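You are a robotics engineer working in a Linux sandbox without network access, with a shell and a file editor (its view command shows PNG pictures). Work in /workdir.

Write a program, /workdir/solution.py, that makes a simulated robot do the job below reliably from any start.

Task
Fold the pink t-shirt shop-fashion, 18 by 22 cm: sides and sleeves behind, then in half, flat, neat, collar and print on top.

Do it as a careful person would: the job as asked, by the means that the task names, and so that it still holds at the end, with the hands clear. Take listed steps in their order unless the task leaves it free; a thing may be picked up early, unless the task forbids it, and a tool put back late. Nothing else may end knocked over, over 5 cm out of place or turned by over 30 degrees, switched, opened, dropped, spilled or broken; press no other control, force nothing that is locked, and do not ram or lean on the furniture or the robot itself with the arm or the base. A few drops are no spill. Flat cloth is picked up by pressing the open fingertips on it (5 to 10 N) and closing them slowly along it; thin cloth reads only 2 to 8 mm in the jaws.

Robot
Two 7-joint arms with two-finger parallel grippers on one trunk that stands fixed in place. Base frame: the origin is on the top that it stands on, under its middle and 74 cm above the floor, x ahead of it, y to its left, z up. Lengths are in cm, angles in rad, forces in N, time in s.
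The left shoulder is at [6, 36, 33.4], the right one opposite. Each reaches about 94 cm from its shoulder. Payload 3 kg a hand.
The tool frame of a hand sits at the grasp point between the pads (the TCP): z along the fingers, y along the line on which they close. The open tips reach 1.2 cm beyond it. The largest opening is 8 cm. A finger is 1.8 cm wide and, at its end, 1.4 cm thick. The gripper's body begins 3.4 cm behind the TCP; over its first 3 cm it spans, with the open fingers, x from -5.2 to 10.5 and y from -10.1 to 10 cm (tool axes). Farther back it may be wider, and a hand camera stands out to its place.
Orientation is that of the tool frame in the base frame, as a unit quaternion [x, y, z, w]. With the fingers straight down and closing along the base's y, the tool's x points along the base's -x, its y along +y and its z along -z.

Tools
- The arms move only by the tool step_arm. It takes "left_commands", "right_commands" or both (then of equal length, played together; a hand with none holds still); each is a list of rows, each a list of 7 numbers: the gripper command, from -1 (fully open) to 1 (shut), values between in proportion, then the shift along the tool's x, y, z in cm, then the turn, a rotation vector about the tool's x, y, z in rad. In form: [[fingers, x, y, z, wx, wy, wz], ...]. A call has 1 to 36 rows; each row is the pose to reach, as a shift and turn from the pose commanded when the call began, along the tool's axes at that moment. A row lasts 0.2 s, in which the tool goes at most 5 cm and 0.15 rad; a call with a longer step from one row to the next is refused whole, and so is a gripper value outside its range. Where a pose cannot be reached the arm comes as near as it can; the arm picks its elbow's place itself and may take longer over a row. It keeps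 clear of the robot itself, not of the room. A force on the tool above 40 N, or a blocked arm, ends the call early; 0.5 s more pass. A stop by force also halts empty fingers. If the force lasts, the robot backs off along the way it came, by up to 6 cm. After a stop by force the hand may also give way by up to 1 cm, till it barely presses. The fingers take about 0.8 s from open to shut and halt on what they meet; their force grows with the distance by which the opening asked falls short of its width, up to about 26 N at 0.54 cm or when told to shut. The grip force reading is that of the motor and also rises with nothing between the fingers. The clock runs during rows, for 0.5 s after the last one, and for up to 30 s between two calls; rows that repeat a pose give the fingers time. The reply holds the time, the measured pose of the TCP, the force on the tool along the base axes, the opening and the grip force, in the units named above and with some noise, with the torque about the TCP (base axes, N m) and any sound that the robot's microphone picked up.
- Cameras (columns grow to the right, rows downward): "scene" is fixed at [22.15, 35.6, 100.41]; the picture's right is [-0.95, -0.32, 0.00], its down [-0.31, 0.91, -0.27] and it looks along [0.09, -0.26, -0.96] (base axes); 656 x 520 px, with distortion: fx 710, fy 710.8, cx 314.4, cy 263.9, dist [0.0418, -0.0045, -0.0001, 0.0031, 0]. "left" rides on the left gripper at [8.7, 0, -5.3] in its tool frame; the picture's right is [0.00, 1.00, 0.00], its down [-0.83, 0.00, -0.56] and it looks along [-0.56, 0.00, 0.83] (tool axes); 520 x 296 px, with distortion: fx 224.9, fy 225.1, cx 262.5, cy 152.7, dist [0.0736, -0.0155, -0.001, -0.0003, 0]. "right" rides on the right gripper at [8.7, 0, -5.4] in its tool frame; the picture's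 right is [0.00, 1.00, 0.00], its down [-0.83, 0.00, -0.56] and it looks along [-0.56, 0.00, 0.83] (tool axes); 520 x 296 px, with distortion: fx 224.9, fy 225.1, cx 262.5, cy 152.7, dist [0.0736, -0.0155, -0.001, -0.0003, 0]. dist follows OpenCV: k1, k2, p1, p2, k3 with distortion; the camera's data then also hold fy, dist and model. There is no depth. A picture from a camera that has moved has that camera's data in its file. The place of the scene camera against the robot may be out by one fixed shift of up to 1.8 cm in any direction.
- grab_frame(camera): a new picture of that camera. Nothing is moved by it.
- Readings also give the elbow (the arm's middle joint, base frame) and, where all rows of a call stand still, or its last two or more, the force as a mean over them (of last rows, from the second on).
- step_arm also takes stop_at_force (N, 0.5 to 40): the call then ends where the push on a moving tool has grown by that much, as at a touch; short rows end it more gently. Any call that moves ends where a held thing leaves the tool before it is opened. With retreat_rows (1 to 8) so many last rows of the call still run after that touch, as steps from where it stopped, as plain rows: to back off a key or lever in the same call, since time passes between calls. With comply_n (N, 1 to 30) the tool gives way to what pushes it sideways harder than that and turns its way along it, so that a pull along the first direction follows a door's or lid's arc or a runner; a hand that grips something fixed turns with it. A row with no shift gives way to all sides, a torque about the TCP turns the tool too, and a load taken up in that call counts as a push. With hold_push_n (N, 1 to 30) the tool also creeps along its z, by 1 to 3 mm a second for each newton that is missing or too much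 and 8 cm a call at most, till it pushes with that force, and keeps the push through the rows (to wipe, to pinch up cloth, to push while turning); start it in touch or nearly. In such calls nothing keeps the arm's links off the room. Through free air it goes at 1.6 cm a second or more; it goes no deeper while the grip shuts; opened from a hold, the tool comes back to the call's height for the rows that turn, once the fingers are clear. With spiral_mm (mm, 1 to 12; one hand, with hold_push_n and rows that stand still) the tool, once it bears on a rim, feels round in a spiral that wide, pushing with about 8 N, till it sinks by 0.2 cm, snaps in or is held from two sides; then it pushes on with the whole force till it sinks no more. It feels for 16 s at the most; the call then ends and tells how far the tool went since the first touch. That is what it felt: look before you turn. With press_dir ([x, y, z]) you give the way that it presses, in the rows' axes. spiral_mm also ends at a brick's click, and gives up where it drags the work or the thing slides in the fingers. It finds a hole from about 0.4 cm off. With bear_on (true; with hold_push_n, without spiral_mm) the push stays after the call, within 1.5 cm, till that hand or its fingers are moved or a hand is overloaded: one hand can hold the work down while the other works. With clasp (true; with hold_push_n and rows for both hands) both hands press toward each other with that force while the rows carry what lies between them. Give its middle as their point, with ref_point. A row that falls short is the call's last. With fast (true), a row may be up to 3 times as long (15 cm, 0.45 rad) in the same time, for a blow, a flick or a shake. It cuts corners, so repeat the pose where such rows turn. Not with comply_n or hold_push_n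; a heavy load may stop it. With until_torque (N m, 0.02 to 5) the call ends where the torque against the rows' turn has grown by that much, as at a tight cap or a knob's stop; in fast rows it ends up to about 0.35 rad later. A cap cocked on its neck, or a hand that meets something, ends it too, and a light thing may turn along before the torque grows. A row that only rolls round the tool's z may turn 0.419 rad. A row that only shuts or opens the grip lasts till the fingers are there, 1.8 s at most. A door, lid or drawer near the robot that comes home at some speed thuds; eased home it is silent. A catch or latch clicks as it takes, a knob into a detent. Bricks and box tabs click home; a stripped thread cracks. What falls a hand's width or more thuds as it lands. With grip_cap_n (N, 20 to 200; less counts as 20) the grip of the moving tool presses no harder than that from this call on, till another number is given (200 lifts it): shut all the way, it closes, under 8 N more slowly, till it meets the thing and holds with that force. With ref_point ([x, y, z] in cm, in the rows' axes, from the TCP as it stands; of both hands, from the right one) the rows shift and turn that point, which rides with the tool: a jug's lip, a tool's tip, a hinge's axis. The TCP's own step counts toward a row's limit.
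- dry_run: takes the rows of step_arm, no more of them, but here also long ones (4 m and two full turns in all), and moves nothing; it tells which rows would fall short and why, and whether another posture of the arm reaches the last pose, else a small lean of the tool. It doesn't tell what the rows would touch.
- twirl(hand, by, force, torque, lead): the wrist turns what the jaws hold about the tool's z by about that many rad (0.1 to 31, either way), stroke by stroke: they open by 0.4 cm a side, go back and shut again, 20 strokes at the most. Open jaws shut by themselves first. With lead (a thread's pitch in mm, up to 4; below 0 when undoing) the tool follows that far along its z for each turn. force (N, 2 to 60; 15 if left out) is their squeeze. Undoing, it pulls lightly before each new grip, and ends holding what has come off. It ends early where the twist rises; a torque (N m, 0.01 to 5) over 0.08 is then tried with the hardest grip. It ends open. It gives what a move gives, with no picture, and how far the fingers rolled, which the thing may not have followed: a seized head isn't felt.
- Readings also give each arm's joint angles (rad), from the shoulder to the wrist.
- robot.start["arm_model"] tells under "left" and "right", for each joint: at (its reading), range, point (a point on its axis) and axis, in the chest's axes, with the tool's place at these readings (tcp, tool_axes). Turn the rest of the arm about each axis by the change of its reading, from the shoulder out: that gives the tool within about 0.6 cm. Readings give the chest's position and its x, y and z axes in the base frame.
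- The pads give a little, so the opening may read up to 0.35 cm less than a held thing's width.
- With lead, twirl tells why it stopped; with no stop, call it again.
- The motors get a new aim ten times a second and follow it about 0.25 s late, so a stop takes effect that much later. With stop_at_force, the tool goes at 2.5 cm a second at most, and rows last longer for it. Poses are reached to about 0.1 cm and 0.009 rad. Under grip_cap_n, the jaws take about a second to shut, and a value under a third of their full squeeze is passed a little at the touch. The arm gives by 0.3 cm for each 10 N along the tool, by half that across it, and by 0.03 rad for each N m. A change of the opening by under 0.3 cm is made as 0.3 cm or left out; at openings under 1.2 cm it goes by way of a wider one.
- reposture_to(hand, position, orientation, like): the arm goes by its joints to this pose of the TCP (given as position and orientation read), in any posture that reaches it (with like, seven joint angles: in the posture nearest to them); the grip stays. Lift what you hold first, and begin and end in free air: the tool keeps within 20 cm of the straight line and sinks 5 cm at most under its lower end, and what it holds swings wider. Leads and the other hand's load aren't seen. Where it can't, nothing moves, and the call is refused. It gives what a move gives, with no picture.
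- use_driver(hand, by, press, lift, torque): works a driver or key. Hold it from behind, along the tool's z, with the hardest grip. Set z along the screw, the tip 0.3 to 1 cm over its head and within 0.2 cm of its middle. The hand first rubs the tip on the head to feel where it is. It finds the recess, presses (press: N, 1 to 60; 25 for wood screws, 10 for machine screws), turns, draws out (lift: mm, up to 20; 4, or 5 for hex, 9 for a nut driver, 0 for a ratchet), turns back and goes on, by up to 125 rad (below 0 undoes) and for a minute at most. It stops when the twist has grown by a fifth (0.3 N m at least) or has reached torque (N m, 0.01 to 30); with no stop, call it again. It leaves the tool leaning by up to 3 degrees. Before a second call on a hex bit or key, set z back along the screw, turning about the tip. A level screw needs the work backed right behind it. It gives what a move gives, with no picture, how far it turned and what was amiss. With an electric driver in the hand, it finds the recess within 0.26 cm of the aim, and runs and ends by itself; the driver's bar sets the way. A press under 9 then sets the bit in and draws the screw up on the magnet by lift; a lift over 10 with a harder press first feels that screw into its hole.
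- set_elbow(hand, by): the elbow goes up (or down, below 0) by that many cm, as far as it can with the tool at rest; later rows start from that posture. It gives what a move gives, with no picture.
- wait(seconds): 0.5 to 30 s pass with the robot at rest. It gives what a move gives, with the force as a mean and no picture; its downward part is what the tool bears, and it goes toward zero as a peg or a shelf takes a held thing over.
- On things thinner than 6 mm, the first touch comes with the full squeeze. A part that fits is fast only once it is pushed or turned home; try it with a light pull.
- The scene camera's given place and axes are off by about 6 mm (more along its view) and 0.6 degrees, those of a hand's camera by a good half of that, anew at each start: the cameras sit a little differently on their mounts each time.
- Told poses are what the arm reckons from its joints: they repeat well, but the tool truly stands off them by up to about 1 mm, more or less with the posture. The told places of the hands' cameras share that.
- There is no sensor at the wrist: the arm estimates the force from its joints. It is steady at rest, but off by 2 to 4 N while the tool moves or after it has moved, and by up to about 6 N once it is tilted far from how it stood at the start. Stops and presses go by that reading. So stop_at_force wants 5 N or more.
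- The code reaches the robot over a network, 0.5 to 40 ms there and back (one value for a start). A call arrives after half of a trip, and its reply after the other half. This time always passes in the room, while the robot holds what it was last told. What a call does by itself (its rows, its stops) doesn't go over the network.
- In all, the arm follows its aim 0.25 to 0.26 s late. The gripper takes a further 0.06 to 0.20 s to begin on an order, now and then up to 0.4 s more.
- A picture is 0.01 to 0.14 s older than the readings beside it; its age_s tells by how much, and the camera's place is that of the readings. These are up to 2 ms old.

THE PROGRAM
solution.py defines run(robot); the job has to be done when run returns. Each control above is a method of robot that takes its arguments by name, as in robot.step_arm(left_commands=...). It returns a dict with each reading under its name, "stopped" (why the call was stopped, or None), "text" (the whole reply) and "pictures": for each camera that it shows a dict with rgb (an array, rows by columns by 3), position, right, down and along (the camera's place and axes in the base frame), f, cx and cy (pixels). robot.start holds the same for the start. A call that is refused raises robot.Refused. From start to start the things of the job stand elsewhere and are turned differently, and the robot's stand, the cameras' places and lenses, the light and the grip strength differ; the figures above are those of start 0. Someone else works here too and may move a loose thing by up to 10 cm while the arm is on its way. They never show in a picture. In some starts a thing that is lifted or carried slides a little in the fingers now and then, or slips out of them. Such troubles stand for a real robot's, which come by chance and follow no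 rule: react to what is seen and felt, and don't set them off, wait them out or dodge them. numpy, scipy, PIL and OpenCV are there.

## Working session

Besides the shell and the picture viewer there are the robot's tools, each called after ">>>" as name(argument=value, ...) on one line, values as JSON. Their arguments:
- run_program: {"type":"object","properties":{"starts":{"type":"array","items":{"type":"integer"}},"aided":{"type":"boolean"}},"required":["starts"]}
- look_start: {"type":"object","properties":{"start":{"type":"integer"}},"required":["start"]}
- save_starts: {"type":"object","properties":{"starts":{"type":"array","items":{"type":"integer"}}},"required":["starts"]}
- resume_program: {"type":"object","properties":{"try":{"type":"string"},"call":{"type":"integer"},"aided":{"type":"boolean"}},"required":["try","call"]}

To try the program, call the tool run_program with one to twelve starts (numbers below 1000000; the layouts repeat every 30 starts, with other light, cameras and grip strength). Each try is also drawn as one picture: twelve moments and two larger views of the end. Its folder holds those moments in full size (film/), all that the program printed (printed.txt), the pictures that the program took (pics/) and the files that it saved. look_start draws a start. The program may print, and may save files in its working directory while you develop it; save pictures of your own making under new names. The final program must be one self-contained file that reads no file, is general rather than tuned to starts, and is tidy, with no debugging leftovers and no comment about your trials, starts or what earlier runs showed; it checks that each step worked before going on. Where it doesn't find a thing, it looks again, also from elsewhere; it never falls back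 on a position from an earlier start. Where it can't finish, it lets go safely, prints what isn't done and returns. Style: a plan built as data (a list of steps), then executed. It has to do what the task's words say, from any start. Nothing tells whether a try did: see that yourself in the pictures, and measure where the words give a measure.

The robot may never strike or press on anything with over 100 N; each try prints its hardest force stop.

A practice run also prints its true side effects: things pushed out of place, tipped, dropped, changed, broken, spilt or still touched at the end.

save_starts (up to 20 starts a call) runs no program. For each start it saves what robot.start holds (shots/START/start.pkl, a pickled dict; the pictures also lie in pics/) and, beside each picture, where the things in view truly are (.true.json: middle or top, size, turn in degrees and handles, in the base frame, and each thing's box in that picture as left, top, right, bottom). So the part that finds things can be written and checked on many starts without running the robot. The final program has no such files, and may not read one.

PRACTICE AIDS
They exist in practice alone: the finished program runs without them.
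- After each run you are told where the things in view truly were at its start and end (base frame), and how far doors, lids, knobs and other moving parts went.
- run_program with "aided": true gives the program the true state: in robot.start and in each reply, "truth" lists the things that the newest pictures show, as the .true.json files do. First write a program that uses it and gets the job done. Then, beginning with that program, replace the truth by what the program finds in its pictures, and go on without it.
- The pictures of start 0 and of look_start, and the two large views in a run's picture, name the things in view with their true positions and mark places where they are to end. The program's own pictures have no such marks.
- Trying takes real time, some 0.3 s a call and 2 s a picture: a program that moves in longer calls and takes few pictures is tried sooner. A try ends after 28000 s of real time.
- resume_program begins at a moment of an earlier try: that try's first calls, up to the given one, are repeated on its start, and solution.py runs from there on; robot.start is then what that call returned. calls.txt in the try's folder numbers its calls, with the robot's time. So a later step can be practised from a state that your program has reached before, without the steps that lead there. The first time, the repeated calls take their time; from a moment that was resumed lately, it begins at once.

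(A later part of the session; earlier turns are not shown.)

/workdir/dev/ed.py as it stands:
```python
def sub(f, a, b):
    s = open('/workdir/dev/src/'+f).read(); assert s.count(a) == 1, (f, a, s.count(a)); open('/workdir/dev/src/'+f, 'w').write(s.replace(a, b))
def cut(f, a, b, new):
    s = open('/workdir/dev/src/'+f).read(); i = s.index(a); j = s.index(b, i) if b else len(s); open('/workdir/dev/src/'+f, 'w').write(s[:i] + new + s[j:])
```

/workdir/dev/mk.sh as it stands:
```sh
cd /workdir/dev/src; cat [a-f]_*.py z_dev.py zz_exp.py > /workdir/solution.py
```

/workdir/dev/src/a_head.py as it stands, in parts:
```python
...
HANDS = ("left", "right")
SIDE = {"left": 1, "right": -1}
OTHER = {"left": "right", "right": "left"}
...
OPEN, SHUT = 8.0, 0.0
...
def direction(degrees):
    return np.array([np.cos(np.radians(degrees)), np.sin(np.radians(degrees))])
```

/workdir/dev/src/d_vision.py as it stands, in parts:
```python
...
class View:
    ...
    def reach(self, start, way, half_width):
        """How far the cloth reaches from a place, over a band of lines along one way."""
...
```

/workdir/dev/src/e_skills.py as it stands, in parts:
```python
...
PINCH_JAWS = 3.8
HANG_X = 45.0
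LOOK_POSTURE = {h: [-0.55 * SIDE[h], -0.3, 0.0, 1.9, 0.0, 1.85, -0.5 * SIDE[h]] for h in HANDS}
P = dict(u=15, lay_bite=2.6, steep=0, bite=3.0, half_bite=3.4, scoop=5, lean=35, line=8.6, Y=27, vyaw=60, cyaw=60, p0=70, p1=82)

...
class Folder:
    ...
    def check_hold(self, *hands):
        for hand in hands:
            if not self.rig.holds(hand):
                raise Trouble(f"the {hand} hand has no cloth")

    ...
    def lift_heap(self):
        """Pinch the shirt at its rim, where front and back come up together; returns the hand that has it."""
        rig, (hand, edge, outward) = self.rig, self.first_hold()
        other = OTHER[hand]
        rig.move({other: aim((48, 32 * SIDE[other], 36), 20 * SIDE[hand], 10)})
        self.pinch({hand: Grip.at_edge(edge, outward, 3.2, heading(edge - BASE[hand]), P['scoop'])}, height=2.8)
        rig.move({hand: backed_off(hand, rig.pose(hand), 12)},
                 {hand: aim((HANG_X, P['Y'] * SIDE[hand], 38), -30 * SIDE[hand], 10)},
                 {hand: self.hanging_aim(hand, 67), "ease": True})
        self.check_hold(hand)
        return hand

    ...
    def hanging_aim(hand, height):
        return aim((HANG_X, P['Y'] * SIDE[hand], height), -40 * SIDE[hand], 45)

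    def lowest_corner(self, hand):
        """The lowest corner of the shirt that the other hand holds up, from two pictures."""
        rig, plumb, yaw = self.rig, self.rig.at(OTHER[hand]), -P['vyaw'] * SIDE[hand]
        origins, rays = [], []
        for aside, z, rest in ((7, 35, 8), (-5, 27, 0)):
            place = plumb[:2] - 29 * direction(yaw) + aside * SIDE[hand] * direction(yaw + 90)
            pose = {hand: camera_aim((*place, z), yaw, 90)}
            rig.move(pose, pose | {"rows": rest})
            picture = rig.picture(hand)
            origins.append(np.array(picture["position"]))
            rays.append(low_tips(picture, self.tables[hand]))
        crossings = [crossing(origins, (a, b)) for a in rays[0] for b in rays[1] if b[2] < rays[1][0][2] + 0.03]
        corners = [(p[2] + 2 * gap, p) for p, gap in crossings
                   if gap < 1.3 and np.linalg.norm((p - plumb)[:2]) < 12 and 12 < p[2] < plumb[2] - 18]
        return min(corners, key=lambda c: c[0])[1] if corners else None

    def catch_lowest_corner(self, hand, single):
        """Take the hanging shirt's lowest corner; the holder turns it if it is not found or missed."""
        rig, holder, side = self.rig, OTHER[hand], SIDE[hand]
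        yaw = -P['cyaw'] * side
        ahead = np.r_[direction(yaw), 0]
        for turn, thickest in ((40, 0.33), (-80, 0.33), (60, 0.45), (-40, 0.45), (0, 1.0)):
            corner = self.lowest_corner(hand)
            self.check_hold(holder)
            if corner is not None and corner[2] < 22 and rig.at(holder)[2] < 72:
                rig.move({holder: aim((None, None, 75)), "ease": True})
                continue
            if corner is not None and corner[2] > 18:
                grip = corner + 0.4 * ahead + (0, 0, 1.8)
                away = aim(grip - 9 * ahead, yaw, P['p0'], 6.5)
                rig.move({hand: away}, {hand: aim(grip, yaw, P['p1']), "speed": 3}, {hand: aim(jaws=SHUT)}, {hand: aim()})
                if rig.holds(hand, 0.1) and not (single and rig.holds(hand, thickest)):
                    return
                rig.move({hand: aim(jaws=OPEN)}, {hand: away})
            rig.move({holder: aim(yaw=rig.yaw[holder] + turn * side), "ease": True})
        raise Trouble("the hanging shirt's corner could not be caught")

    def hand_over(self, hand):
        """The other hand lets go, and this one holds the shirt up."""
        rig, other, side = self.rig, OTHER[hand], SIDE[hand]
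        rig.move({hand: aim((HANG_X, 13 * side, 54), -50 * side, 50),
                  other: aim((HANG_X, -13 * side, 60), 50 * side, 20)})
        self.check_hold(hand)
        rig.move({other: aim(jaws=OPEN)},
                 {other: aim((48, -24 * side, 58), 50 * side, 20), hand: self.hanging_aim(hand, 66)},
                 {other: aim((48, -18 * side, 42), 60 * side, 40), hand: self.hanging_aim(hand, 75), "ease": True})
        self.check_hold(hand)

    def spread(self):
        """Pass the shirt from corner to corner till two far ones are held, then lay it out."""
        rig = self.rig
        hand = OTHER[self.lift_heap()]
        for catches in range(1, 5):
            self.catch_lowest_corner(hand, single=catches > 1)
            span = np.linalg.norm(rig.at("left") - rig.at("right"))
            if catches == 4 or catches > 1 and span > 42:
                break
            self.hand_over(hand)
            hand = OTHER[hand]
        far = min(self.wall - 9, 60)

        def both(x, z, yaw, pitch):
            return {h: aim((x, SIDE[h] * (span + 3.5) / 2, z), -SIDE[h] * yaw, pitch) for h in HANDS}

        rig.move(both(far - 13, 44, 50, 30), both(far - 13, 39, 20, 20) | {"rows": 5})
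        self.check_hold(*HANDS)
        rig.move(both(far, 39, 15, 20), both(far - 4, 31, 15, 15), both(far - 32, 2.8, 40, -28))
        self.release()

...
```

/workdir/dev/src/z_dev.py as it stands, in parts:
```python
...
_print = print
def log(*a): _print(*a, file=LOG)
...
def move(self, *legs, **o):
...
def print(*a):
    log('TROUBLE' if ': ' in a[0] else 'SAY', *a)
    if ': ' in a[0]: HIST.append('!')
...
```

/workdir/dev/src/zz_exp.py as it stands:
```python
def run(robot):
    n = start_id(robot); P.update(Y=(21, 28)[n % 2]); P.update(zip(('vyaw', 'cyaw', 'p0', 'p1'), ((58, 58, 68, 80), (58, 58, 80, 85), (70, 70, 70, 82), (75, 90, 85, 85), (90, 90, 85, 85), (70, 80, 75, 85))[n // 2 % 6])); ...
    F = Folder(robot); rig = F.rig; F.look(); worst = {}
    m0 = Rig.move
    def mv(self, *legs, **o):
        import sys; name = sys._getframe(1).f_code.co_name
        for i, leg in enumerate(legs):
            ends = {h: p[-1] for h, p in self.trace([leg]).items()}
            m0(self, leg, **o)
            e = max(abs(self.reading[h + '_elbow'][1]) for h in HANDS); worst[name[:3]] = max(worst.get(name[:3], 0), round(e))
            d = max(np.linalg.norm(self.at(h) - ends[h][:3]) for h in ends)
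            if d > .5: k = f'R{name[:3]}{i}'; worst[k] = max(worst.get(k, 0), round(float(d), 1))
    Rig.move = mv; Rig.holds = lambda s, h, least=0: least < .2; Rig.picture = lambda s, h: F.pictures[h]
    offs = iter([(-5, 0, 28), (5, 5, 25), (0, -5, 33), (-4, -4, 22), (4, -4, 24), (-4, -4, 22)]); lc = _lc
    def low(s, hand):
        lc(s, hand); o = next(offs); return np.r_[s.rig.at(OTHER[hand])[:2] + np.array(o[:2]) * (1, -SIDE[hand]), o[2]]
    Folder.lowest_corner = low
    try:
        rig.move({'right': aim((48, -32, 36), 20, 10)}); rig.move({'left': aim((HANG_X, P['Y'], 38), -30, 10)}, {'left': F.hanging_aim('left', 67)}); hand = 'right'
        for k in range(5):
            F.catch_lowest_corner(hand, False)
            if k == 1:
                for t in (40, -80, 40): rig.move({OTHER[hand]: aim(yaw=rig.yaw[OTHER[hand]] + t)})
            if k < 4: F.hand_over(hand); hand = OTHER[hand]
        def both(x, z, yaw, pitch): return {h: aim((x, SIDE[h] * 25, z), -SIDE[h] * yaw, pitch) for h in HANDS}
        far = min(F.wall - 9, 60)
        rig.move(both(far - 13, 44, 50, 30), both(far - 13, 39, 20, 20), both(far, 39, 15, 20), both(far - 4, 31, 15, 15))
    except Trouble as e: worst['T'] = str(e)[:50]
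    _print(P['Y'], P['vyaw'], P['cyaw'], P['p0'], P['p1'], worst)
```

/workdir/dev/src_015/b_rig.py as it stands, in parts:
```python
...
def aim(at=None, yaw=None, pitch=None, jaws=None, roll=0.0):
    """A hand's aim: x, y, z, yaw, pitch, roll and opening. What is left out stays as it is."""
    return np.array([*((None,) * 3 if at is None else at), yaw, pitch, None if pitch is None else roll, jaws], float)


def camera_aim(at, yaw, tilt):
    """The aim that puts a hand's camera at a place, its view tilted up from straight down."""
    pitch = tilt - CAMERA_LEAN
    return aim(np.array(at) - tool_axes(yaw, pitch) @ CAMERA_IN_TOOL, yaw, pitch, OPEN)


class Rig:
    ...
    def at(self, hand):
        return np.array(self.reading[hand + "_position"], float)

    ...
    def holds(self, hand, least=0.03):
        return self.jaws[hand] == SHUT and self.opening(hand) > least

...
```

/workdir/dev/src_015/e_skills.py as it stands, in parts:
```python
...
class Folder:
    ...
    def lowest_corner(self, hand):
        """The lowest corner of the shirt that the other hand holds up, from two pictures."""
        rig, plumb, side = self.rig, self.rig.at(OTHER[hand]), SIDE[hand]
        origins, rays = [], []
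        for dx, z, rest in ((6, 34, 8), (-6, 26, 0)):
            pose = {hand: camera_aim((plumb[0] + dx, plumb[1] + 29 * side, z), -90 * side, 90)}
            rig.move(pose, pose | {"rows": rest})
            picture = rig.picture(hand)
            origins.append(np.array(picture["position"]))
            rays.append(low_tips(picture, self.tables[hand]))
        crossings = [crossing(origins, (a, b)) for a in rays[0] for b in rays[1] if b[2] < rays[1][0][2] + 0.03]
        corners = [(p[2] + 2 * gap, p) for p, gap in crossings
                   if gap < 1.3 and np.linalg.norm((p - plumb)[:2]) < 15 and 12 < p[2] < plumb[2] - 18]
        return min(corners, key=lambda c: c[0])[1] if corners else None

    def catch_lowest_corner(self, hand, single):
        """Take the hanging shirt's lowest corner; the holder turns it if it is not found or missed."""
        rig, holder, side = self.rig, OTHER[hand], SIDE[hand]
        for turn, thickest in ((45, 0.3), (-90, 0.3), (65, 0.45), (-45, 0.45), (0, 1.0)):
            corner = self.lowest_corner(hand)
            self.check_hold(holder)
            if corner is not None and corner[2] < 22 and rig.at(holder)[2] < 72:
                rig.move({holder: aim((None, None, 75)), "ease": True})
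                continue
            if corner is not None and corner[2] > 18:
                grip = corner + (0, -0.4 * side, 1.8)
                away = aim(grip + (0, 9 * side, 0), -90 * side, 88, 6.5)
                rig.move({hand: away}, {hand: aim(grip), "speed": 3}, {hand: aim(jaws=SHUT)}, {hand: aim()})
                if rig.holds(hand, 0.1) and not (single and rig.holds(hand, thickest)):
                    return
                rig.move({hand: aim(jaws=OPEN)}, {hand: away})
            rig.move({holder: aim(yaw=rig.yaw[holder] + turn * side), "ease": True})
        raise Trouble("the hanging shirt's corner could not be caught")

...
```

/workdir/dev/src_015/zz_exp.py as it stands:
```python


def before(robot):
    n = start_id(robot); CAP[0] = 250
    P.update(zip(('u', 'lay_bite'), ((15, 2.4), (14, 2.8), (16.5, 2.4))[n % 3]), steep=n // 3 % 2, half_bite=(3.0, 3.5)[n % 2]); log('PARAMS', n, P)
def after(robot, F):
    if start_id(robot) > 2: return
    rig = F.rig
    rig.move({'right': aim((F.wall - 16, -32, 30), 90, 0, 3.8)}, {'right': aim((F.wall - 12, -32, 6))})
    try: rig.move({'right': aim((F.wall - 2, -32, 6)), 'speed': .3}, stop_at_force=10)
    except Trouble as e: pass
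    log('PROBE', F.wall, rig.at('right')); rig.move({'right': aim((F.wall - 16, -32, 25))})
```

```bash
cd /workdir; cat > dev/q.py <<'E'
import sys,re
for l in open(f'/workdir/runs/{sys.argv[1]}/log.txt'):
    if not l.startswith('['): continue
    t=re.search(r't=([\d.]+)',l).group(1)
    if not float(sys.argv[2])<=float(t)<=float(sys.argv[3]): continue
    ps=re.findall(r'\| (\w) \[([^\]]*)\].*?q\[([^\]]*)\] E\[([^\]]*)\]',l)
    f=lambda s,d:' '.join(f'{float(x):.{d}f}' for x in s.split(','))
    print(l[1:4],t,'R' if 'REACH' in l else ' ',*[f'|{h} {f(p,0)} q {f(q,1)} Ey{f(e,0).split()[1]}' for h,p,q,e in ps])
E
python dev/q.py 017_start8 0 50; echo; python dev/q.py 017_start9 0 62
```

```text
loo 3.6   |l 41 14 49 -0 -23 0 q -0.1 -0.3 0.5 1.9 0.3 1.9 0.4 Ey32 |r 41 -14 49 -0 -23 0 q -0.3 -0.3 0.7 1.9 0.3 1.9 0.3 Ey-30
loo 7.7   |l 41 14 49 -0 -24 -0 q -0.5 -0.3 0.8 1.9 0.3 1.9 0.3 Ey29 |r 41 -14 49 -0 -23 0 q 0.5 -0.2 -0.0 1.9 0.2 1.8 0.5 Ey-36
mv] 9.9   |l 41 14 49 -0 -24 -0 q -0.5 -0.3 0.8 1.9 0.3 1.9 0.3 Ey29 |r 48 -32 36 20 10 -0 q 0.4 -0.5 -0.3 2.5 -0.1 0.9 -0.2 Ey-42
mv] 11.8   |l 45 21 38 -30 10 0 q -0.3 -0.6 0.6 2.5 0.4 1.1 -0.5 Ey28 |r 48 -32 36 20 10 -0 q 0.4 -0.5 -0.3 2.5 -0.1 0.9 -0.2 Ey-42
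mv] 13.9   |l 45 21 67 -40 45 -0 q -0.2 -0.8 0.2 2.1 0.7 1.1 -0.7 Ey32 |r 48 -32 36 20 10 -0 q 0.4 -0.5 -0.3 2.5 -0.1 0.9 -0.2 Ey-42
mv] 16.9   |l 45 21 67 -40 45 -0 q -0.2 -0.8 0.2 2.1 0.7 1.1 -0.7 Ey32 |r 52 1 39 90 56 -0 q 1.9 -0.3 -1.3 2.2 0.9 0.6 -1.7 Ey-40
mv] 19.0   |l 45 21 67 -40 45 -0 q -0.2 -0.8 0.2 2.1 0.7 1.1 -0.7 Ey32 |r 52 1 39 90 56 0 q 1.9 -0.3 -1.3 2.2 0.9 0.6 -1.7 Ey-40
mv] 20.5   |l 45 21 67 -40 45 -0 q -0.2 -0.8 0.2 2.1 0.7 1.1 -0.7 Ey32 |r 40 1 31 90 56 0 q 1.8 -0.5 -1.0 2.6 1.1 0.3 -1.9 Ey-46
mv] 21.3   |l 45 21 67 -40 45 -0 q -0.2 -0.8 0.2 2.1 0.7 1.1 -0.7 Ey32 |r 40 1 31 90 56 0 q 1.8 -0.5 -1.0 2.6 1.1 0.3 -1.9 Ey-46
mv] 23.0   |l 45 21 67 -40 45 -0 q -0.2 -0.8 0.2 2.1 0.7 1.1 -0.7 Ey32 |r 40 12 30 90 85 -0 q 2.5 -0.9 -1.6 2.3 2.0 0.4 -3.1 Ey-44
mv] 24.3   |l 45 21 67 -40 45 -0 q -0.2 -0.8 0.2 2.1 0.7 1.1 -0.7 Ey32 |r 40 21 30 90 85 0 q 2.9 -0.9 -1.8 2.0 2.1 0.3 -3.1 Ey-35
mv] 25.6   |l 45 21 67 -40 45 -0 q -0.2 -0.8 0.2 2.1 0.7 1.1 -0.7 Ey32 |r 40 21 30 90 85 0 q 2.9 -0.9 -1.8 2.0 2.1 0.3 -3.1 Ey-35
mv] 26.4   |l 45 21 67 -40 45 -0 q -0.2 -0.8 0.2 2.1 0.7 1.1 -0.7 Ey32 |r 40 21 30 90 85 0 q 2.9 -0.9 -1.8 2.0 2.1 0.3 -3.1 Ey-35
mv] 28.9 R |l 45 14 61 -49 22 0 q -0.2 -0.6 0.4 2.0 0.4 1.4 -0.6 Ey31 |r 44 -9 51 55 55 -0 q 1.6 -0.6 -0.8 2.0 2.9 -0.6 -3.3 Ey-47
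mv] 29.7   |l 45 14 61 -49 22 0 q -0.2 -0.6 0.4 2.0 0.4 1.4 -0.6 Ey31 |r 44 -9 51 55 55 -0 q 1.6 -0.6 -0.8 2.0 2.9 -0.6 -3.3 Ey-47
mv] 30.4 R |l 46 16 60 -50 22 -0 q -0.2 -0.6 0.4 2.0 0.4 1.4 -0.7 Ey31 |r 44 -9 51 54 55 -0 q 1.6 -0.6 -0.8 2.0 2.9 -0.6 -3.2 Ey-47
mv] 31.4 R |l 46 16 58 -50 24 0 q -0.1 -0.6 0.4 2.1 0.5 1.3 -0.7 Ey32 |r 44 -9 51 54 56 -0 q 1.5 -0.6 -0.7 2.0 2.8 -0.6 -3.2 Ey-48
mv] 33.5   |l 51 11 39 -90 56 0 q 0.2 -0.2 0.1 2.3 1.2 1.1 -1.9 Ey35 |r 44 -9 51 54 56 -0 q 1.5 -0.6 -0.7 2.0 2.8 -0.6 -3.2 Ey-48
mv] 35.7   |l 51 11 39 -90 56 -0 q 0.2 -0.2 0.1 2.3 1.1 1.1 -1.9 Ey35 |r 44 -9 51 54 56 -0 q 1.5 -0.6 -0.7 2.0 2.8 -0.6 -3.2 Ey-48
mv] 37.2   |l 39 11 31 -90 56 -0 q 0.2 -0.5 0.2 2.7 1.3 1.0 -2.1 Ey36 |r 44 -9 51 54 56 -0 q 1.5 -0.6 -0.7 2.0 2.8 -0.6 -3.2 Ey-48
mv] 38.0   |l 39 10 31 -90 56 -0 q 0.2 -0.5 0.2 2.7 1.3 1.0 -2.1 Ey36 |r 44 -9 51 54 56 -0 q 1.5 -0.6 -0.7 2.0 2.8 -0.6 -3.2 Ey-48
mv] 39.5   |l 49 -6 27 -90 85 0 q 0.3 0.2 0.2 2.3 1.9 1.2 -2.6 Ey30 |r 44 -9 51 54 56 -0 q 1.5 -0.6 -0.7 2.0 2.8 -0.6 -3.2 Ey-48
mv] 40.6   |l 49 -14 27 -90 85 -0 q 0.4 0.4 0.3 2.1 2.0 1.0 -2.6 Ey26 |r 44 -9 51 54 56 -0 q 1.5 -0.6 -0.7 2.0 2.8 -0.6 -3.2 Ey-48
mv] 42.4   |l 49 -14 27 -90 85 0 q 0.4 0.4 0.3 2.1 2.0 1.0 -2.6 Ey27 |r 44 -9 51 54 56 -0 q 1.5 -0.6 -0.7 2.0 2.8 -0.6 -3.2 Ey-48
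mv] 43.1   |l 49 -14 27 -90 85 0 q 0.4 0.4 0.3 2.1 2.0 1.0 -2.6 Ey27 |r 44 -9 51 54 56 -0 q 1.5 -0.6 -0.7 2.0 2.8 -0.6 -3.2 Ey-48
mv] 43.9 R |l 49 -14 27 -90 85 0 q 0.4 0.4 0.3 2.1 2.0 1.0 -2.6 Ey27 |r 44 -9 51 57 56 -1 q 1.6 -0.6 -0.8 2.0 2.8 -0.6 -3.3 Ey-49
mv] 46.2 R |l 49 -14 27 -90 85 0 q 0.4 0.4 0.3 2.1 2.0 1.0 -2.6 Ey27 |r 44 -9 51 13 57 -1 q -0.1 -0.4 0.8 2.0 2.9 -0.6 -2.4 Ey-30
mv] 47.6   |l 49 -14 27 -90 85 0 q 0.4 0.4 0.3 2.1 2.0 1.0 -2.6 Ey27 |r 44 -9 51 40 57 -1 q 1.0 -0.4 -0.3 2.1 2.9 -0.5 -3.0 Ey-42
mv] 49.3 R |l 48 -8 33 -81 77 0 q 0.4 0.0 0.3 2.3 2.0 0.8 -2.4 Ey30 |r 44 -9 52 41 54 -0 q 1.1 -0.4 -0.4 2.0 2.9 -0.6 -3.0 Ey-43

loo 3.4   |l 41 14 49 0 -23 0 q -0.0 -0.3 0.4 1.9 0.2 1.9 0.4 Ey33 |r 41 -14 49 -0 -23 -0 q 0.5 -0.2 -0.0 1.9 0.2 1.8 0.5 Ey-36
loo 4.1   |l 41 15 49 -0 -24 -0 q -0.0 -0.2 0.4 1.9 0.3 1.9 0.4 Ey33 |r 41 -14 49 0 -24 -0 q 0.5 -0.2 -0.0 1.9 0.2 1.9 0.5 Ey-36
mv] 6.1   |l 41 14 49 -0 -24 -0 q -0.0 -0.2 0.4 1.9 0.3 1.9 0.4 Ey33 |r 48 -32 36 20 10 0 q 0.4 -0.5 -0.3 2.5 -0.1 0.9 -0.2 Ey-41
mv] 8.0   |l 45 28 38 -30 10 -0 q -0.0 -0.6 0.2 2.6 0.2 1.0 -0.5 Ey35 |r 48 -32 36 20 10 0 q 0.4 -0.5 -0.3 2.5 -0.1 0.9 -0.2 Ey-41
mv] 9.9   |l 45 28 67 -40 45 -0 q 0.1 -0.8 -0.1 2.2 0.4 1.1 -0.7 Ey39 |r 48 -32 36 20 10 -0 q 0.4 -0.5 -0.3 2.5 -0.1 0.9 -0.2 Ey-41
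mv] 13.6   |l 45 28 67 -40 45 -0 q 0.1 -0.8 -0.1 2.2 0.4 1.1 -0.7 Ey39 |r 52 8 39 90 56 -0 q 1.5 0.1 -0.9 2.1 1.3 0.8 -1.8 Ey-29
mv] 16.5   |l 45 28 67 -40 45 -0 q 0.1 -0.8 -0.1 2.2 0.4 1.1 -0.7 Ey39 |r 52 8 39 90 56 -0 q 1.5 0.1 -0.9 2.1 1.3 0.8 -1.8 Ey-29
mv] 17.8   |l 45 28 67 -40 45 -0 q 0.1 -0.8 -0.1 2.2 0.4 1.1 -0.7 Ey39 |r 40 8 31 90 56 0 q 1.7 -0.1 -0.8 2.4 1.5 0.5 -2.0 Ey-34
mv] 18.5   |l 45 28 67 -40 45 -0 q 0.1 -0.8 -0.1 2.2 0.4 1.1 -0.7 Ey39 |r 40 8 31 90 56 0 q 1.7 -0.1 -0.8 2.4 1.5 0.5 -2.0 Ey-34
mv] 20.1   |l 45 28 67 -40 45 -0 q 0.1 -0.8 -0.1 2.2 0.4 1.1 -0.7 Ey39 |r 40 19 30 90 84 -0 q 1.6 0.3 -0.8 2.2 2.3 1.1 -2.5 Ey-21
mv] 21.2   |l 45 28 67 -40 45 -0 q 0.1 -0.8 -0.1 2.2 0.4 1.1 -0.7 Ey39 |r 40 28 30 90 85 -0 q 1.6 0.5 -0.7 2.0 2.4 1.0 -2.4 Ey-16
mv] 22.5   |l 45 28 67 -40 45 -0 q 0.1 -0.8 -0.1 2.2 0.4 1.1 -0.7 Ey39 |r 40 28 30 90 85 0 q 1.6 0.5 -0.7 2.0 2.4 1.0 -2.4 Ey-16
mv] 23.2   |l 45 28 67 -40 45 -0 q 0.1 -0.8 -0.1 2.2 0.4 1.1 -0.7 Ey39 |r 40 28 30 90 85 0 q 1.6 0.5 -0.7 2.0 2.4 1.0 -2.4 Ey-16
mv] 27.5   |l 45 13 60 -50 20 0 q 0.2 -0.5 0.2 2.0 0.3 1.4 -0.5 Ey36 |r 45 -13 54 50 50 -0 q 0.4 -0.7 0.0 2.5 0.6 0.6 -0.8 Ey-42
mv] 28.2   |l 45 13 60 -50 20 0 q 0.2 -0.5 0.2 2.0 0.3 1.4 -0.5 Ey36 |r 45 -13 54 50 50 -0 q 0.4 -0.7 0.0 2.5 0.6 0.6 -0.8 Ey-42
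mv] 29.8   |l 48 24 58 -50 20 -0 q 0.2 -0.5 0.0 2.0 0.2 1.4 -0.7 Ey37 |r 45 -28 66 40 45 -0 q 0.2 -0.8 -0.1 2.2 0.4 1.1 -0.6 Ey-41
mv] 32.2   |l 48 18 42 -60 40 -0 q 0.4 -0.6 -0.1 2.6 0.7 0.7 -1.2 Ey40 |r 45 -28 75 40 45 0 q 0.2 -0.7 -0.1 1.9 0.3 1.3 -0.6 Ey-40
mv] 34.0   |l 52 -8 39 -90 56 0 q 0.7 0.0 -0.1 2.1 1.2 0.8 -1.8 Ey30 |r 45 -28 75 40 45 0 q 0.2 -0.7 -0.1 1.9 0.3 1.3 -0.6 Ey-40
mv] 36.1   |l 52 -8 39 -90 56 0 q 0.7 0.0 -0.1 2.1 1.2 0.8 -1.8 Ey30 |r 45 -28 75 40 45 0 q 0.2 -0.7 -0.1 1.9 0.3 1.3 -0.6 Ey-40
mv] 37.4   |l 40 -8 31 -90 56 0 q 0.8 -0.1 0.0 2.4 1.6 0.6 -2.0 Ey32 |r 45 -28 75 40 45 0 q 0.2 -0.7 -0.1 1.9 0.3 1.3 -0.6 Ey-40
mv] 38.1   |l 40 -8 31 -90 56 0 q 0.8 -0.1 0.0 2.4 1.6 0.6 -2.0 Ey32 |r 45 -28 75 40 45 0 q 0.2 -0.7 -0.1 1.9 0.3 1.3 -0.6 Ey-40
mv] 39.6   |l 50 -25 27 -90 85 -0 q 0.8 0.5 0.1 1.8 2.1 0.9 -2.5 Ey20 |r 45 -28 75 40 45 0 q 0.2 -0.7 -0.1 1.9 0.3 1.3 -0.6 Ey-40
mv] 40.8   |l 50 -33 27 -90 85 -0 q 0.8 0.7 0.1 1.5 2.1 0.8 -2.4 Ey15 |r 45 -28 75 40 45 0 q 0.2 -0.7 -0.1 1.9 0.3 1.3 -0.6 Ey-40
mv] 42.1   |l 50 -33 27 -90 85 -0 q 0.8 0.7 0.1 1.5 2.1 0.8 -2.4 Ey15 |r 45 -28 75 40 45 0 q 0.2 -0.7 -0.1 1.9 0.3 1.3 -0.6 Ey-40
mv] 42.8   |l 50 -33 27 -90 85 -0 q 0.8 0.7 0.1 1.5 2.1 0.8 -2.4 Ey15 |r 45 -28 75 40 45 0 q 0.2 -0.7 -0.1 1.9 0.3 1.3 -0.6 Ey-40
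mv] 44.5   |l 50 -34 27 -90 85 -0 q 0.8 0.7 0.1 1.5 2.1 0.8 -2.4 Ey15 |r 45 -28 75 80 45 0 q 0.6 -0.5 -0.5 1.6 0.6 1.7 -1.1 Ey-43
mv] 47.4   |l 50 -34 27 -90 85 -0 q 0.8 0.7 0.1 1.5 2.1 0.8 -2.4 Ey15 |r 45 -28 75 -0 45 -0 q -0.1 -0.7 0.2 1.9 0.1 1.1 0.1 Ey-32
mv] 49.1   |l 50 -34 27 -90 85 -0 q 0.8 0.7 0.1 1.5 2.1 0.8 -2.4 Ey15 |r 45 -28 75 40 45 -0 q 0.2 -0.7 -0.1 1.9 0.3 1.3 -0.6 Ey-40
mv] 52.4   |l 45 13 54 -50 50 -0 q 0.3 -0.7 0.1 2.5 0.7 0.6 -0.8 Ey40 |r 45 -13 60 50 20 -0 q 0.3 -0.5 0.1 2.0 0.2 1.3 -0.5 Ey-37
mv] 53.9   |l 45 13 54 -50 50 -0 q 0.3 -0.7 0.1 2.5 0.7 0.6 -0.8 Ey40 |r 45 -13 60 50 20 -0 q 0.3 -0.5 0.1 2.0 0.2 1.3 -0.5 Ey-37
mv] 55.5   |l 45 28 66 -40 45 -0 q 0.1 -0.8 -0.1 2.2 0.4 1.1 -0.7 Ey38 |r 48 -24 58 50 20 0 q 0.2 -0.5 -0.0 2.0 0.2 1.4 -0.7 Ey-38
mv] 57.2   |l 45 28 75 -40 45 -0 q 0.1 -0.7 -0.1 1.9 0.4 1.3 -0.6 Ey38 |r 48 -18 42 60 40 -0 q 0.5 -0.6 -0.1 2.6 0.6 0.7 -1.1 Ey-42
mv] 58.9   |l 45 28 75 -40 45 0 q 0.1 -0.7 -0.1 1.9 0.4 1.3 -0.6 Ey38 |r 52 8 39 90 56 0 q 0.9 0.0 -0.2 2.1 1.2 0.8 -1.8 Ey-30
mv] 61.0   |l 45 28 75 -40 45 0 q 0.1 -0.7 -0.1 1.9 0.4 1.3 -0.6 Ey38 |r 52 8 39 90 56 0 q 0.9 0.0 -0.2 2.1 1.2 0.8 -1.8 Ey-30
```

```bash
cd /workdir/dev; python - <<'E'
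from ed import *
sub('e_skills.py', ", Y=27, vyaw=60, cyaw=60, p0=70, p1=82)", ")")
sub('e_skills.py', "HANG_X = 45.0", "HANG_X, HANG_Y = 45.0, 28.0")
sub('e_skills.py', "aim((HANG_X, P['Y'] * SIDE[hand], 38), -30 * SIDE[hand], 10)", "aim((HANG_X, HANG_Y * SIDE[hand], 38), -30 * SIDE[hand], 10)")
sub('e_skills.py', "aim((HANG_X, P['Y'] * SIDE[hand], height)", "aim((HANG_X, HANG_Y * SIDE[hand], height)")
cut('e_skills.py', "        rig, plumb, yaw = self.rig", "            rig.move(pose, pose |", """        rig, plumb, side = self.rig, self.rig.at(OTHER[hand]), SIDE[hand]
        origins, rays = [], []
        for ahead, z, rest in ((8, 35, 8), (-4, 27, 0)):
            pose = {hand: camera_aim((plumb[0] + ahead, plumb[1] + 29 * side, z), -90 * side, 90)}
""")
sub('e_skills.py', """        yaw = -P['cyaw'] * side
        ahead = np.r_[direction(yaw), 0]
""", "")
cut('e_skills.py', "                grip = corner + 0.4 * ahead", "                if rig.holds(hand, 0.1)", """                grip = corner + (0, -0.4 * side, 1.8)
                away = aim(grip + (0, 9 * side, 0), -90 * side, 87, 6.5)
                rig.move({hand: away}, {hand: aim(grip), "speed": 3}, {hand: aim(jaws=SHUT)}, {hand: aim()})
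""")
cut('e_skills.py', "        rig.move({hand: aim((HANG_X, 13 * side, 54)", "    def spread", """        rig.reach({hand: aim((HANG_X, -2 * side, 54), -75 * side, 50),
                   other: aim((HANG_X, -HANG_Y * side, 60), 45 * side, 20)})
        self.check_hold(hand)
        rig.reach({other: aim(jaws=OPEN)},
                  {other: aim((48, -34 * side, 60)), hand: aim((HANG_X, 8 * side, 68), -55 * side, 45)},
                  {other: aim((50, -22 * side, 42), 70 * side, 40), hand: self.hanging_aim(hand, 75), "ease": True})
        self.check_hold(hand)

""")
sub('zz_exp.py', """P.update(Y=(21, 28)[n % 2]); P.update(zip(('vyaw', 'cyaw', 'p0', 'p1'), ((58, 58, 68, 80), (58, 58, 80, 85), (70, 70, 70, 82), (75, 90, 85, 85), (90, 90, 85, 85), (70, 80, 75, 85))[n // 2 % 6])); log('PARAMS', n, P)""", "rng = np.random.default_rng(n)")
sub('zz_exp.py', "offs = iter([(-5, 0, 28), (5, 5, 25), (0, -5, 33), (-4, -4, 22), (4, -4, 24), (-4, -4, 22)])", "offs = iter(rng.uniform((-7, -7, 19), (7, 7, 36), (9, 3)))")
sub('zz_exp.py', "P['Y'], 38", "HANG_Y, 38")
sub('zz_exp.py', "_print(P['Y'], P['vyaw'], P['cyaw'], P['p0'], P['p1'], worst)", "_print(worst)")
sub('zz_exp.py', "            d = max(np", "            worst['q6'] = min(worst.get('q6', 9), *[round(self.reading[h + '_joint angles'][5], 2) for h in HANDS])\n            d = max(np")
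sub('zz_exp.py', "for k in range(5):", "for k in range(4):")
sub('zz_exp.py', "if k < 4:", "if k < 3:")
E
sh mk.sh
```

```text
(no output)
```

>>> run_program(starts=[0,1,3,5,8,14,23,9], aided=true)

```text
start 0: the program ran to its end; ended at 106 s after 64 calls; force stops 0; side effects: none; picture: runs/018_start0/film.png
truly, at the start (base frame, cm): pink t-shirt middle [28.0, 33.8, 2.2], its own corners (two of the hem, then the upper outer ends) [[31.8, 29.7, 0.3], [27.3, 34.0, 0.2], [32.9, 38.8, 0.1], [18.4, 26.1, 0.2]], the middle of its top edge [23.3, 37.1, 0.2], 22% lying open; gear clock leaflet middle [50.3, 76.5, 9.3], turned -90.0 degrees
truly, at the end (base frame, cm): pink t-shirt middle [28.0, 33.8, 2.2], its own corners (two of the hem, then the upper outer ends) [[31.8, 29.7, 0.3], [27.3, 34.0, 0.2], [32.9, 38.8, 0.1], [18.4, 26.1, 0.2]], the middle of its top edge [23.3, 37.1, 0.2], 22% lying open
{'run': 54, 'q6': -0.14, 'low': 51, 'cat': 51, 'rea': 51, 'Rcat0': 1.9, 'Rcat1': 10.3}

start 1: the program ran to its end; ended at 103 s after 63 calls; force stops 0; side effects: none; picture: runs/018_start1/film.png
truly, at the start (base frame, cm): pink t-shirt middle [29.2, 36.5, 2.2], its own corners (two of the hem, then the upper outer ends) [[33.5, 32.9, 0.3], [28.5, 36.6, 0.2], [33.5, 42.1, 0.1], [20.7, 27.7, 0.2]], the middle of its top edge [24.1, 39.2, 0.2], 22% lying open
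truly, at the end (base frame, cm): pink t-shirt middle [29.2, 36.5, 2.2], its own corners (two of the hem, then the upper outer ends) [[33.5, 32.9, 0.3], [28.5, 36.6, 0.2], [33.5, 42.1, 0.1], [20.7, 27.7, 0.2]], the middle of its top edge [24.1, 39.2, 0.2], 22% lying open
{'run': 52, 'q6': -0.44, 'low': 50, 'cat': 50, 'rea': 52, 'Rcat0': 1.1, 'Rcat1': 10.1}

start 3: the program ran to its end; ended at 90 s after 58 calls; force stops 0; side effects: none; picture: runs/018_start3/film.png
truly, at the start (base frame, cm): pink t-shirt middle [35.5, 28.7, 2.2], its own corners (two of the hem, then the upper outer ends) [[38.5, 24.0, 0.3], [34.9, 29.0, 0.2], [41.2, 32.8, 0.1], [24.7, 22.8, 0.2]], the middle of its top edge [31.4, 32.8, 0.2], 22% lying open; gear clock leaflet middle [60.4, 71.5, 9.3], turned -90.0 degrees
truly, at the end (base frame, cm): pink t-shirt middle [35.5, 28.7, 2.2], its own corners (two of the hem, then the upper outer ends) [[38.5, 24.0, 0.3], [34.9, 29.0, 0.2], [41.2, 32.8, 0.1], [24.7, 22.8, 0.2]], the middle of its top edge [31.4, 32.8, 0.2], 22% lying open
{'run': 50, 'q6': 0.42, 'low': 49, 'cat': 49, 'rea': 50}

start 5: the program ran to its end; ended at 97 s after 59 calls; force stops 0; side effects: none; picture: runs/018_start5/film.png
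truly, at the start (base frame, cm): pink t-shirt middle [25.8, 23.6, 2.2], its own corners (two of the hem, then the upper outer ends) [[28.3, 18.6, 0.3], [25.2, 24.0, 0.2], [31.9, 27.1, 0.1], [14.5, 18.8, 0.2]], the middle of its top edge [22.2, 28.1, 0.2], 22% lying open; gear clock leaflet middle [55.4, 71.5, 9.3], turned -90.0 degrees
truly, at the end (base frame, cm): pink t-shirt middle [25.8, 23.6, 2.2], its own corners (two of the hem, then the upper outer ends) [[28.3, 18.6, 0.3], [25.2, 24.0, 0.2], [31.9, 27.1, 0.1], [14.5, 18.8, 0.2]], the middle of its top edge [22.2, 28.1, 0.2], 22% lying open
{'run': 56, 'q6': -0.28, 'low': 53, 'cat': 53, 'rea': 53}

start 8: the program ran to its end; ended at 103 s after 60 calls; force stops 0; side effects: none; picture: runs/018_start8/film.png
truly, at the start (base frame, cm): pink t-shirt middle [29.0, 20.4, 2.2], its own corners (two of the hem, then the upper outer ends) [[30.4, 15.0, 0.3], [28.6, 20.9, 0.2], [35.8, 22.4, 0.1], [16.9, 18.3, 0.2]], the middle of its top edge [26.5, 25.6, 0.2], 22% lying open; gear clock leaflet middle [55.4, 71.5, 9.3], turned -90.0 degrees
truly, at the end (base frame, cm): pink t-shirt middle [29.0, 20.4, 2.2], its own corners (two of the hem, then the upper outer ends) [[30.4, 15.0, 0.3], [28.6, 20.9, 0.2], [35.8, 22.4, 0.1], [16.9, 18.3, 0.2]], the middle of its top edge [26.5, 25.6, 0.2], 22% lying open
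{'run': 53, 'q6': -0.28, 'low': 51, 'cat': 51, 'rea': 52, 'Rcat1': 3.8}

start 14: the program ran to its end; ended at 101 s after 58 calls; force stops 0; side effects: none; picture: runs/018_start14/film.png
truly, at the start (base frame, cm): pink t-shirt middle [25.0, 52.8, 2.2], its own corners (two of the hem, then the upper outer ends) [[25.1, 47.2, 0.3], [24.6, 53.4, 0.2], [32.0, 53.3, 0.1], [12.7, 53.3, 0.2]], the middle of its top edge [23.6, 58.4, 0.2], 22% lying open
truly, at the end (base frame, cm): pink t-shirt middle [25.0, 52.8, 2.2], its own corners (two of the hem, then the upper outer ends) [[25.1, 47.2, 0.3], [24.6, 53.4, 0.2], [32.0, 53.3, 0.1], [12.7, 53.3, 0.2]], the middle of its top edge [23.6, 58.4, 0.2], 22% lying open
{'run': 52, 'q6': -0.17, 'low': 50, 'cat': 50, 'rea': 51, 'Rcat1': 8.8}

start 23: the program ran to its end; ended at 108 s after 64 calls; force stops 0; side effects: none; picture: runs/018_start23/film.png
truly, at the start (base frame, cm): pink t-shirt middle [31.9, 46.4, 2.2], its own corners (two of the hem, then the upper outer ends) [[34.8, 41.7, 0.3], [31.3, 46.7, 0.2], [37.6, 50.4, 0.1], [21.0, 40.7, 0.2]], the middle of its top edge [27.9, 50.5, 0.2], 22% lying open
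truly, at the end (base frame, cm): pink t-shirt middle [31.9, 46.4, 2.2], its own corners (two of the hem, then the upper outer ends) [[34.8, 41.7, 0.3], [31.3, 46.7, 0.2], [37.6, 50.4, 0.1], [21.0, 40.7, 0.2]], the middle of its top edge [27.9, 50.5, 0.2], 22% lying open
{'run': 52, 'q6': -0.29, 'low': 50, 'cat': 50, 'rea': 51, 'Rcat1': 4.5}

start 9: the program ran to its end; ended at 95 s after 58 calls; force stops 0; side effects: none; picture: runs/018_start9/film.png
truly, at the start (base frame, cm): pink t-shirt middle [37.9, 26.1, 2.2], its own corners (two of the hem, then the upper outer ends) [[39.8, 20.8, 0.3], [37.4, 26.5, 0.2], [44.4, 28.8, 0.1], [26.1, 22.8, 0.1]], the middle of its top edge [34.9, 31.0, 0.2], 22% lying open; gear clock leaflet middle [60.4, 76.5, 9.3], turned -90.0 degrees
truly, at the end (base frame, cm): pink t-shirt middle [37.9, 26.1, 2.2], its own corners (two of the hem, then the upper outer ends) [[39.8, 20.8, 0.3], [37.4, 26.5, 0.2], [44.4, 28.8, 0.1], [26.1, 22.8, 0.1]], the middle of its top edge [34.9, 31.0, 0.2], 22% lying open
{'run': 52, 'q6': -0.18, 'low': 51, 'cat': 51, 'rea': 52, 'Rcat0': 3.9, 'Rcat1': 12.2}
```

```bash
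cd /workdir; python dev/q.py 018_start9 10 52 | cut -c1-150| awk 'NR%1==0'; grep -A1 REACH runs/018_start{0,9,14}/log.txt | grep "out of" | cut -c1-220
```

```text
mv] 10.2   |l 45 28 67 -40 45 -0 q 0.1 -0.8 -0.1 2.2 0.4 1.1 -0.7 Ey39 |r 48 -32 36 20 10 -0 q 0.4 -0.5 -0.3 2.5 -0.1 0.9 -0.2 Ey-41
mv] 13.1   |l 45 28 67 -40 45 -0 q 0.1 -0.8 -0.1 2.2 0.4 1.1 -0.7 Ey39 |r 53 8 39 90 56 -0 q 1.4 0.1 -0.8 2.0 1.3 0.8 -1.8 Ey-28
mv] 15.2   |l 45 28 67 -40 45 -0 q 0.1 -0.8 -0.1 2.2 0.4 1.1 -0.7 Ey39 |r 53 8 39 90 56 0 q 1.4 0.1 -0.8 2.0 1.3 0.8 -1.8 Ey-28
mv] 16.5   |l 45 28 67 -40 45 -0 q 0.1 -0.8 -0.1 2.2 0.4 1.1 -0.7 Ey39 |r 41 8 31 90 56 0 q 1.5 -0.1 -0.7 2.4 1.5 0.5 -2.0 Ey-33
mv] 17.4   |l 45 28 67 -40 45 -0 q 0.1 -0.8 -0.1 2.2 0.4 1.1 -0.7 Ey39 |r 41 8 31 90 56 -0 q 1.5 -0.1 -0.7 2.4 1.5 0.5 -2.0 Ey-33
mv] 18.9   |l 45 28 67 -40 45 -0 q 0.1 -0.8 -0.1 2.2 0.4 1.1 -0.7 Ey39 |r 50 16 31 90 87 0 q 1.4 0.4 -0.8 2.1 2.2 1.3 -2.4 Ey-19
mv] 20.0   |l 45 28 67 -40 45 -0 q 0.1 -0.8 -0.1 2.2 0.4 1.1 -0.7 Ey39 |r 50 25 31 90 87 0 q 1.4 0.6 -0.7 1.8 2.3 1.2 -2.3 Ey-14
mv] 21.3   |l 45 28 67 -40 45 -0 q 0.1 -0.8 -0.1 2.2 0.4 1.1 -0.7 Ey39 |r 50 25 31 90 87 0 q 1.4 0.6 -0.7 1.8 2.3 1.2 -2.3 Ey-14
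mv] 22.0   |l 45 28 67 -40 45 -0 q 0.1 -0.8 -0.1 2.2 0.4 1.1 -0.7 Ey39 |r 50 25 31 90 87 0 q 1.4 0.6 -0.7 1.8 2.3 1.2 -2.3 Ey-14
mv] 24.9   |l 45 28 60 -45 20 0 q 0.1 -0.6 -0.0 2.1 0.2 1.4 -0.7 Ey38 |r 45 2 54 75 50 -0 q 1.2 -0.4 -0.4 2.2 0.5 0.6 -0.9 Ey-43
mv] 25.6   |l 45 28 60 -45 20 0 q 0.1 -0.6 -0.0 2.1 0.2 1.4 -0.7 Ey38 |r 45 2 54 75 50 -0 q 1.2 -0.4 -0.4 2.2 0.5 0.6 -0.9 Ey-43
mv] 27.1   |l 48 34 60 -45 20 0 q 0.1 -0.5 -0.1 2.0 0.2 1.4 -0.8 Ey38 |r 45 -8 68 55 45 0 q 0.8 -0.6 -0.2 2.0 0.2 0.9 -0.4 Ey-44
mv] 29.9   |l 50 22 42 -70 40 -0 q 0.4 -0.5 -0.2 2.5 0.6 0.9 -1.4 Ey41 |r 45 -28 75 40 45 -0 q 0.7 -0.7 -0.3 1.9 0.0 1.2 -0.4 Ey-48
mv] 32.6   |l 53 -8 39 -90 56 0 q 0.7 0.1 -0.1 2.0 1.2 0.8 -1.8 Ey30 |r 45 -28 75 40 45 -0 q 0.7 -0.7 -0.3 1.9 0.0 1.2 -0.4 Ey-48
mv] 35.5   |l 53 -8 39 -90 56 -0 q 0.7 0.1 -0.1 2.0 1.2 0.8 -1.7 Ey30 |r 45 -28 75 40 45 -0 q 0.7 -0.7 -0.3 1.9 0.0 1.2 -0.4 Ey-48
mv] 36.8   |l 41 -8 31 -90 56 -0 q 0.8 -0.1 -0.0 2.4 1.6 0.6 -2.0 Ey32 |r 45 -28 75 40 45 -0 q 0.7 -0.7 -0.3 1.9 0.0 1.2 -0.4 Ey-48
mv] 37.5   |l 41 -8 31 -90 56 0 q 0.8 -0.1 -0.0 2.4 1.6 0.6 -2.0 Ey32 |r 45 -28 75 40 45 -0 q 0.7 -0.7 -0.3 1.9 0.0 1.2 -0.4 Ey-48
mv] 39.1   |l 49 -23 36 -90 87 0 q 0.8 0.3 0.0 1.9 2.1 0.9 -2.4 Ey23 |r 45 -28 75 40 45 -0 q 0.7 -0.7 -0.3 1.9 0.0 1.2 -0.4 Ey-48
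mv] 40.2   |l 49 -32 36 -90 87 0 q 0.9 0.5 0.1 1.6 2.1 0.8 -2.3 Ey18 |r 45 -28 75 40 45 -0 q 0.7 -0.7 -0.3 1.9 0.0 1.2 -0.4 Ey-48
mv] 41.5   |l 49 -32 36 -90 87 0 q 0.9 0.5 0.1 1.6 2.1 0.8 -2.3 Ey18 |r 45 -28 75 40 45 -0 q 0.7 -0.7 -0.3 1.9 0.0 1.2 -0.4 Ey-48
mv] 42.2   |l 49 -32 36 -90 87 0 q 0.9 0.5 0.1 1.6 2.1 0.8 -2.3 Ey18 |r 45 -28 75 40 45 -0 q 0.7 -0.7 -0.3 1.9 0.0 1.2 -0.4 Ey-48
mv] 43.9   |l 49 -32 36 -90 87 0 q 0.9 0.5 0.1 1.6 2.1 0.8 -2.3 Ey18 |r 45 -28 75 80 45 -0 q 1.1 -0.7 -0.7 1.6 0.2 1.6 -0.9 Ey-51
mv] 46.9   |l 49 -32 36 -90 87 0 q 0.9 0.5 0.1 1.6 2.1 0.8 -2.3 Ey18 |r 45 -28 75 -0 45 -0 q 0.3 -0.7 0.0 1.9 -0.2 1.2 0.3 Ey-40
mv] 48.7   |l 49 -32 36 -90 87 0 q 0.9 0.5 0.1 1.6 2.1 0.8 -2.3 Ey18 |r 45 -28 75 40 45 -0 q 0.7 -0.7 -0.3 1.9 0.0 1.2 -0.4 Ey-48
mv] 50.8   |l 45 -2 54 -75 50 -0 q 0.7 -0.4 -0.0 2.2 0.8 0.7 -1.1 Ey39 |r 45 -28 60 45 20 0 q 0.6 -0.7 -0.3 2.1 -0.1 1.4 -0.4 Ey-46
runs/018_start0/log.txt-    right hand out of reach, approached as far as the arm can: row 5 (row 5: joint 1 at its end (1 is at the shoulder); short by 1.9 cm and 0.052 rad)
runs/018_start0/log.txt-    right hand out of reach, approached as far as the arm can: row 1 (row 1: joint 1 at its end (1 is at the shoulder); short by 2.5 cm and 0.0 rad)
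runs/018_start9/log.txt-    right hand out of reach, approached as far as the arm can: row 5 (row 5: joint 1 at its end (1 is at the shoulder); short by 4.0 cm and 0.105 rad)
runs/018_start9/log.txt-    right hand out of reach, approached as far as the arm can: row 1 (row 1: joint 1 at its end (1 is at the shoulder); short by 2.4 cm and 0.0 rad)
runs/018_start14/log.txt-    right hand out of reach, approached as far as the arm can: row 1 (row 1: joint 1 at its end (1 is at the shoulder); short by 2.0 cm and 0.0 rad)
```

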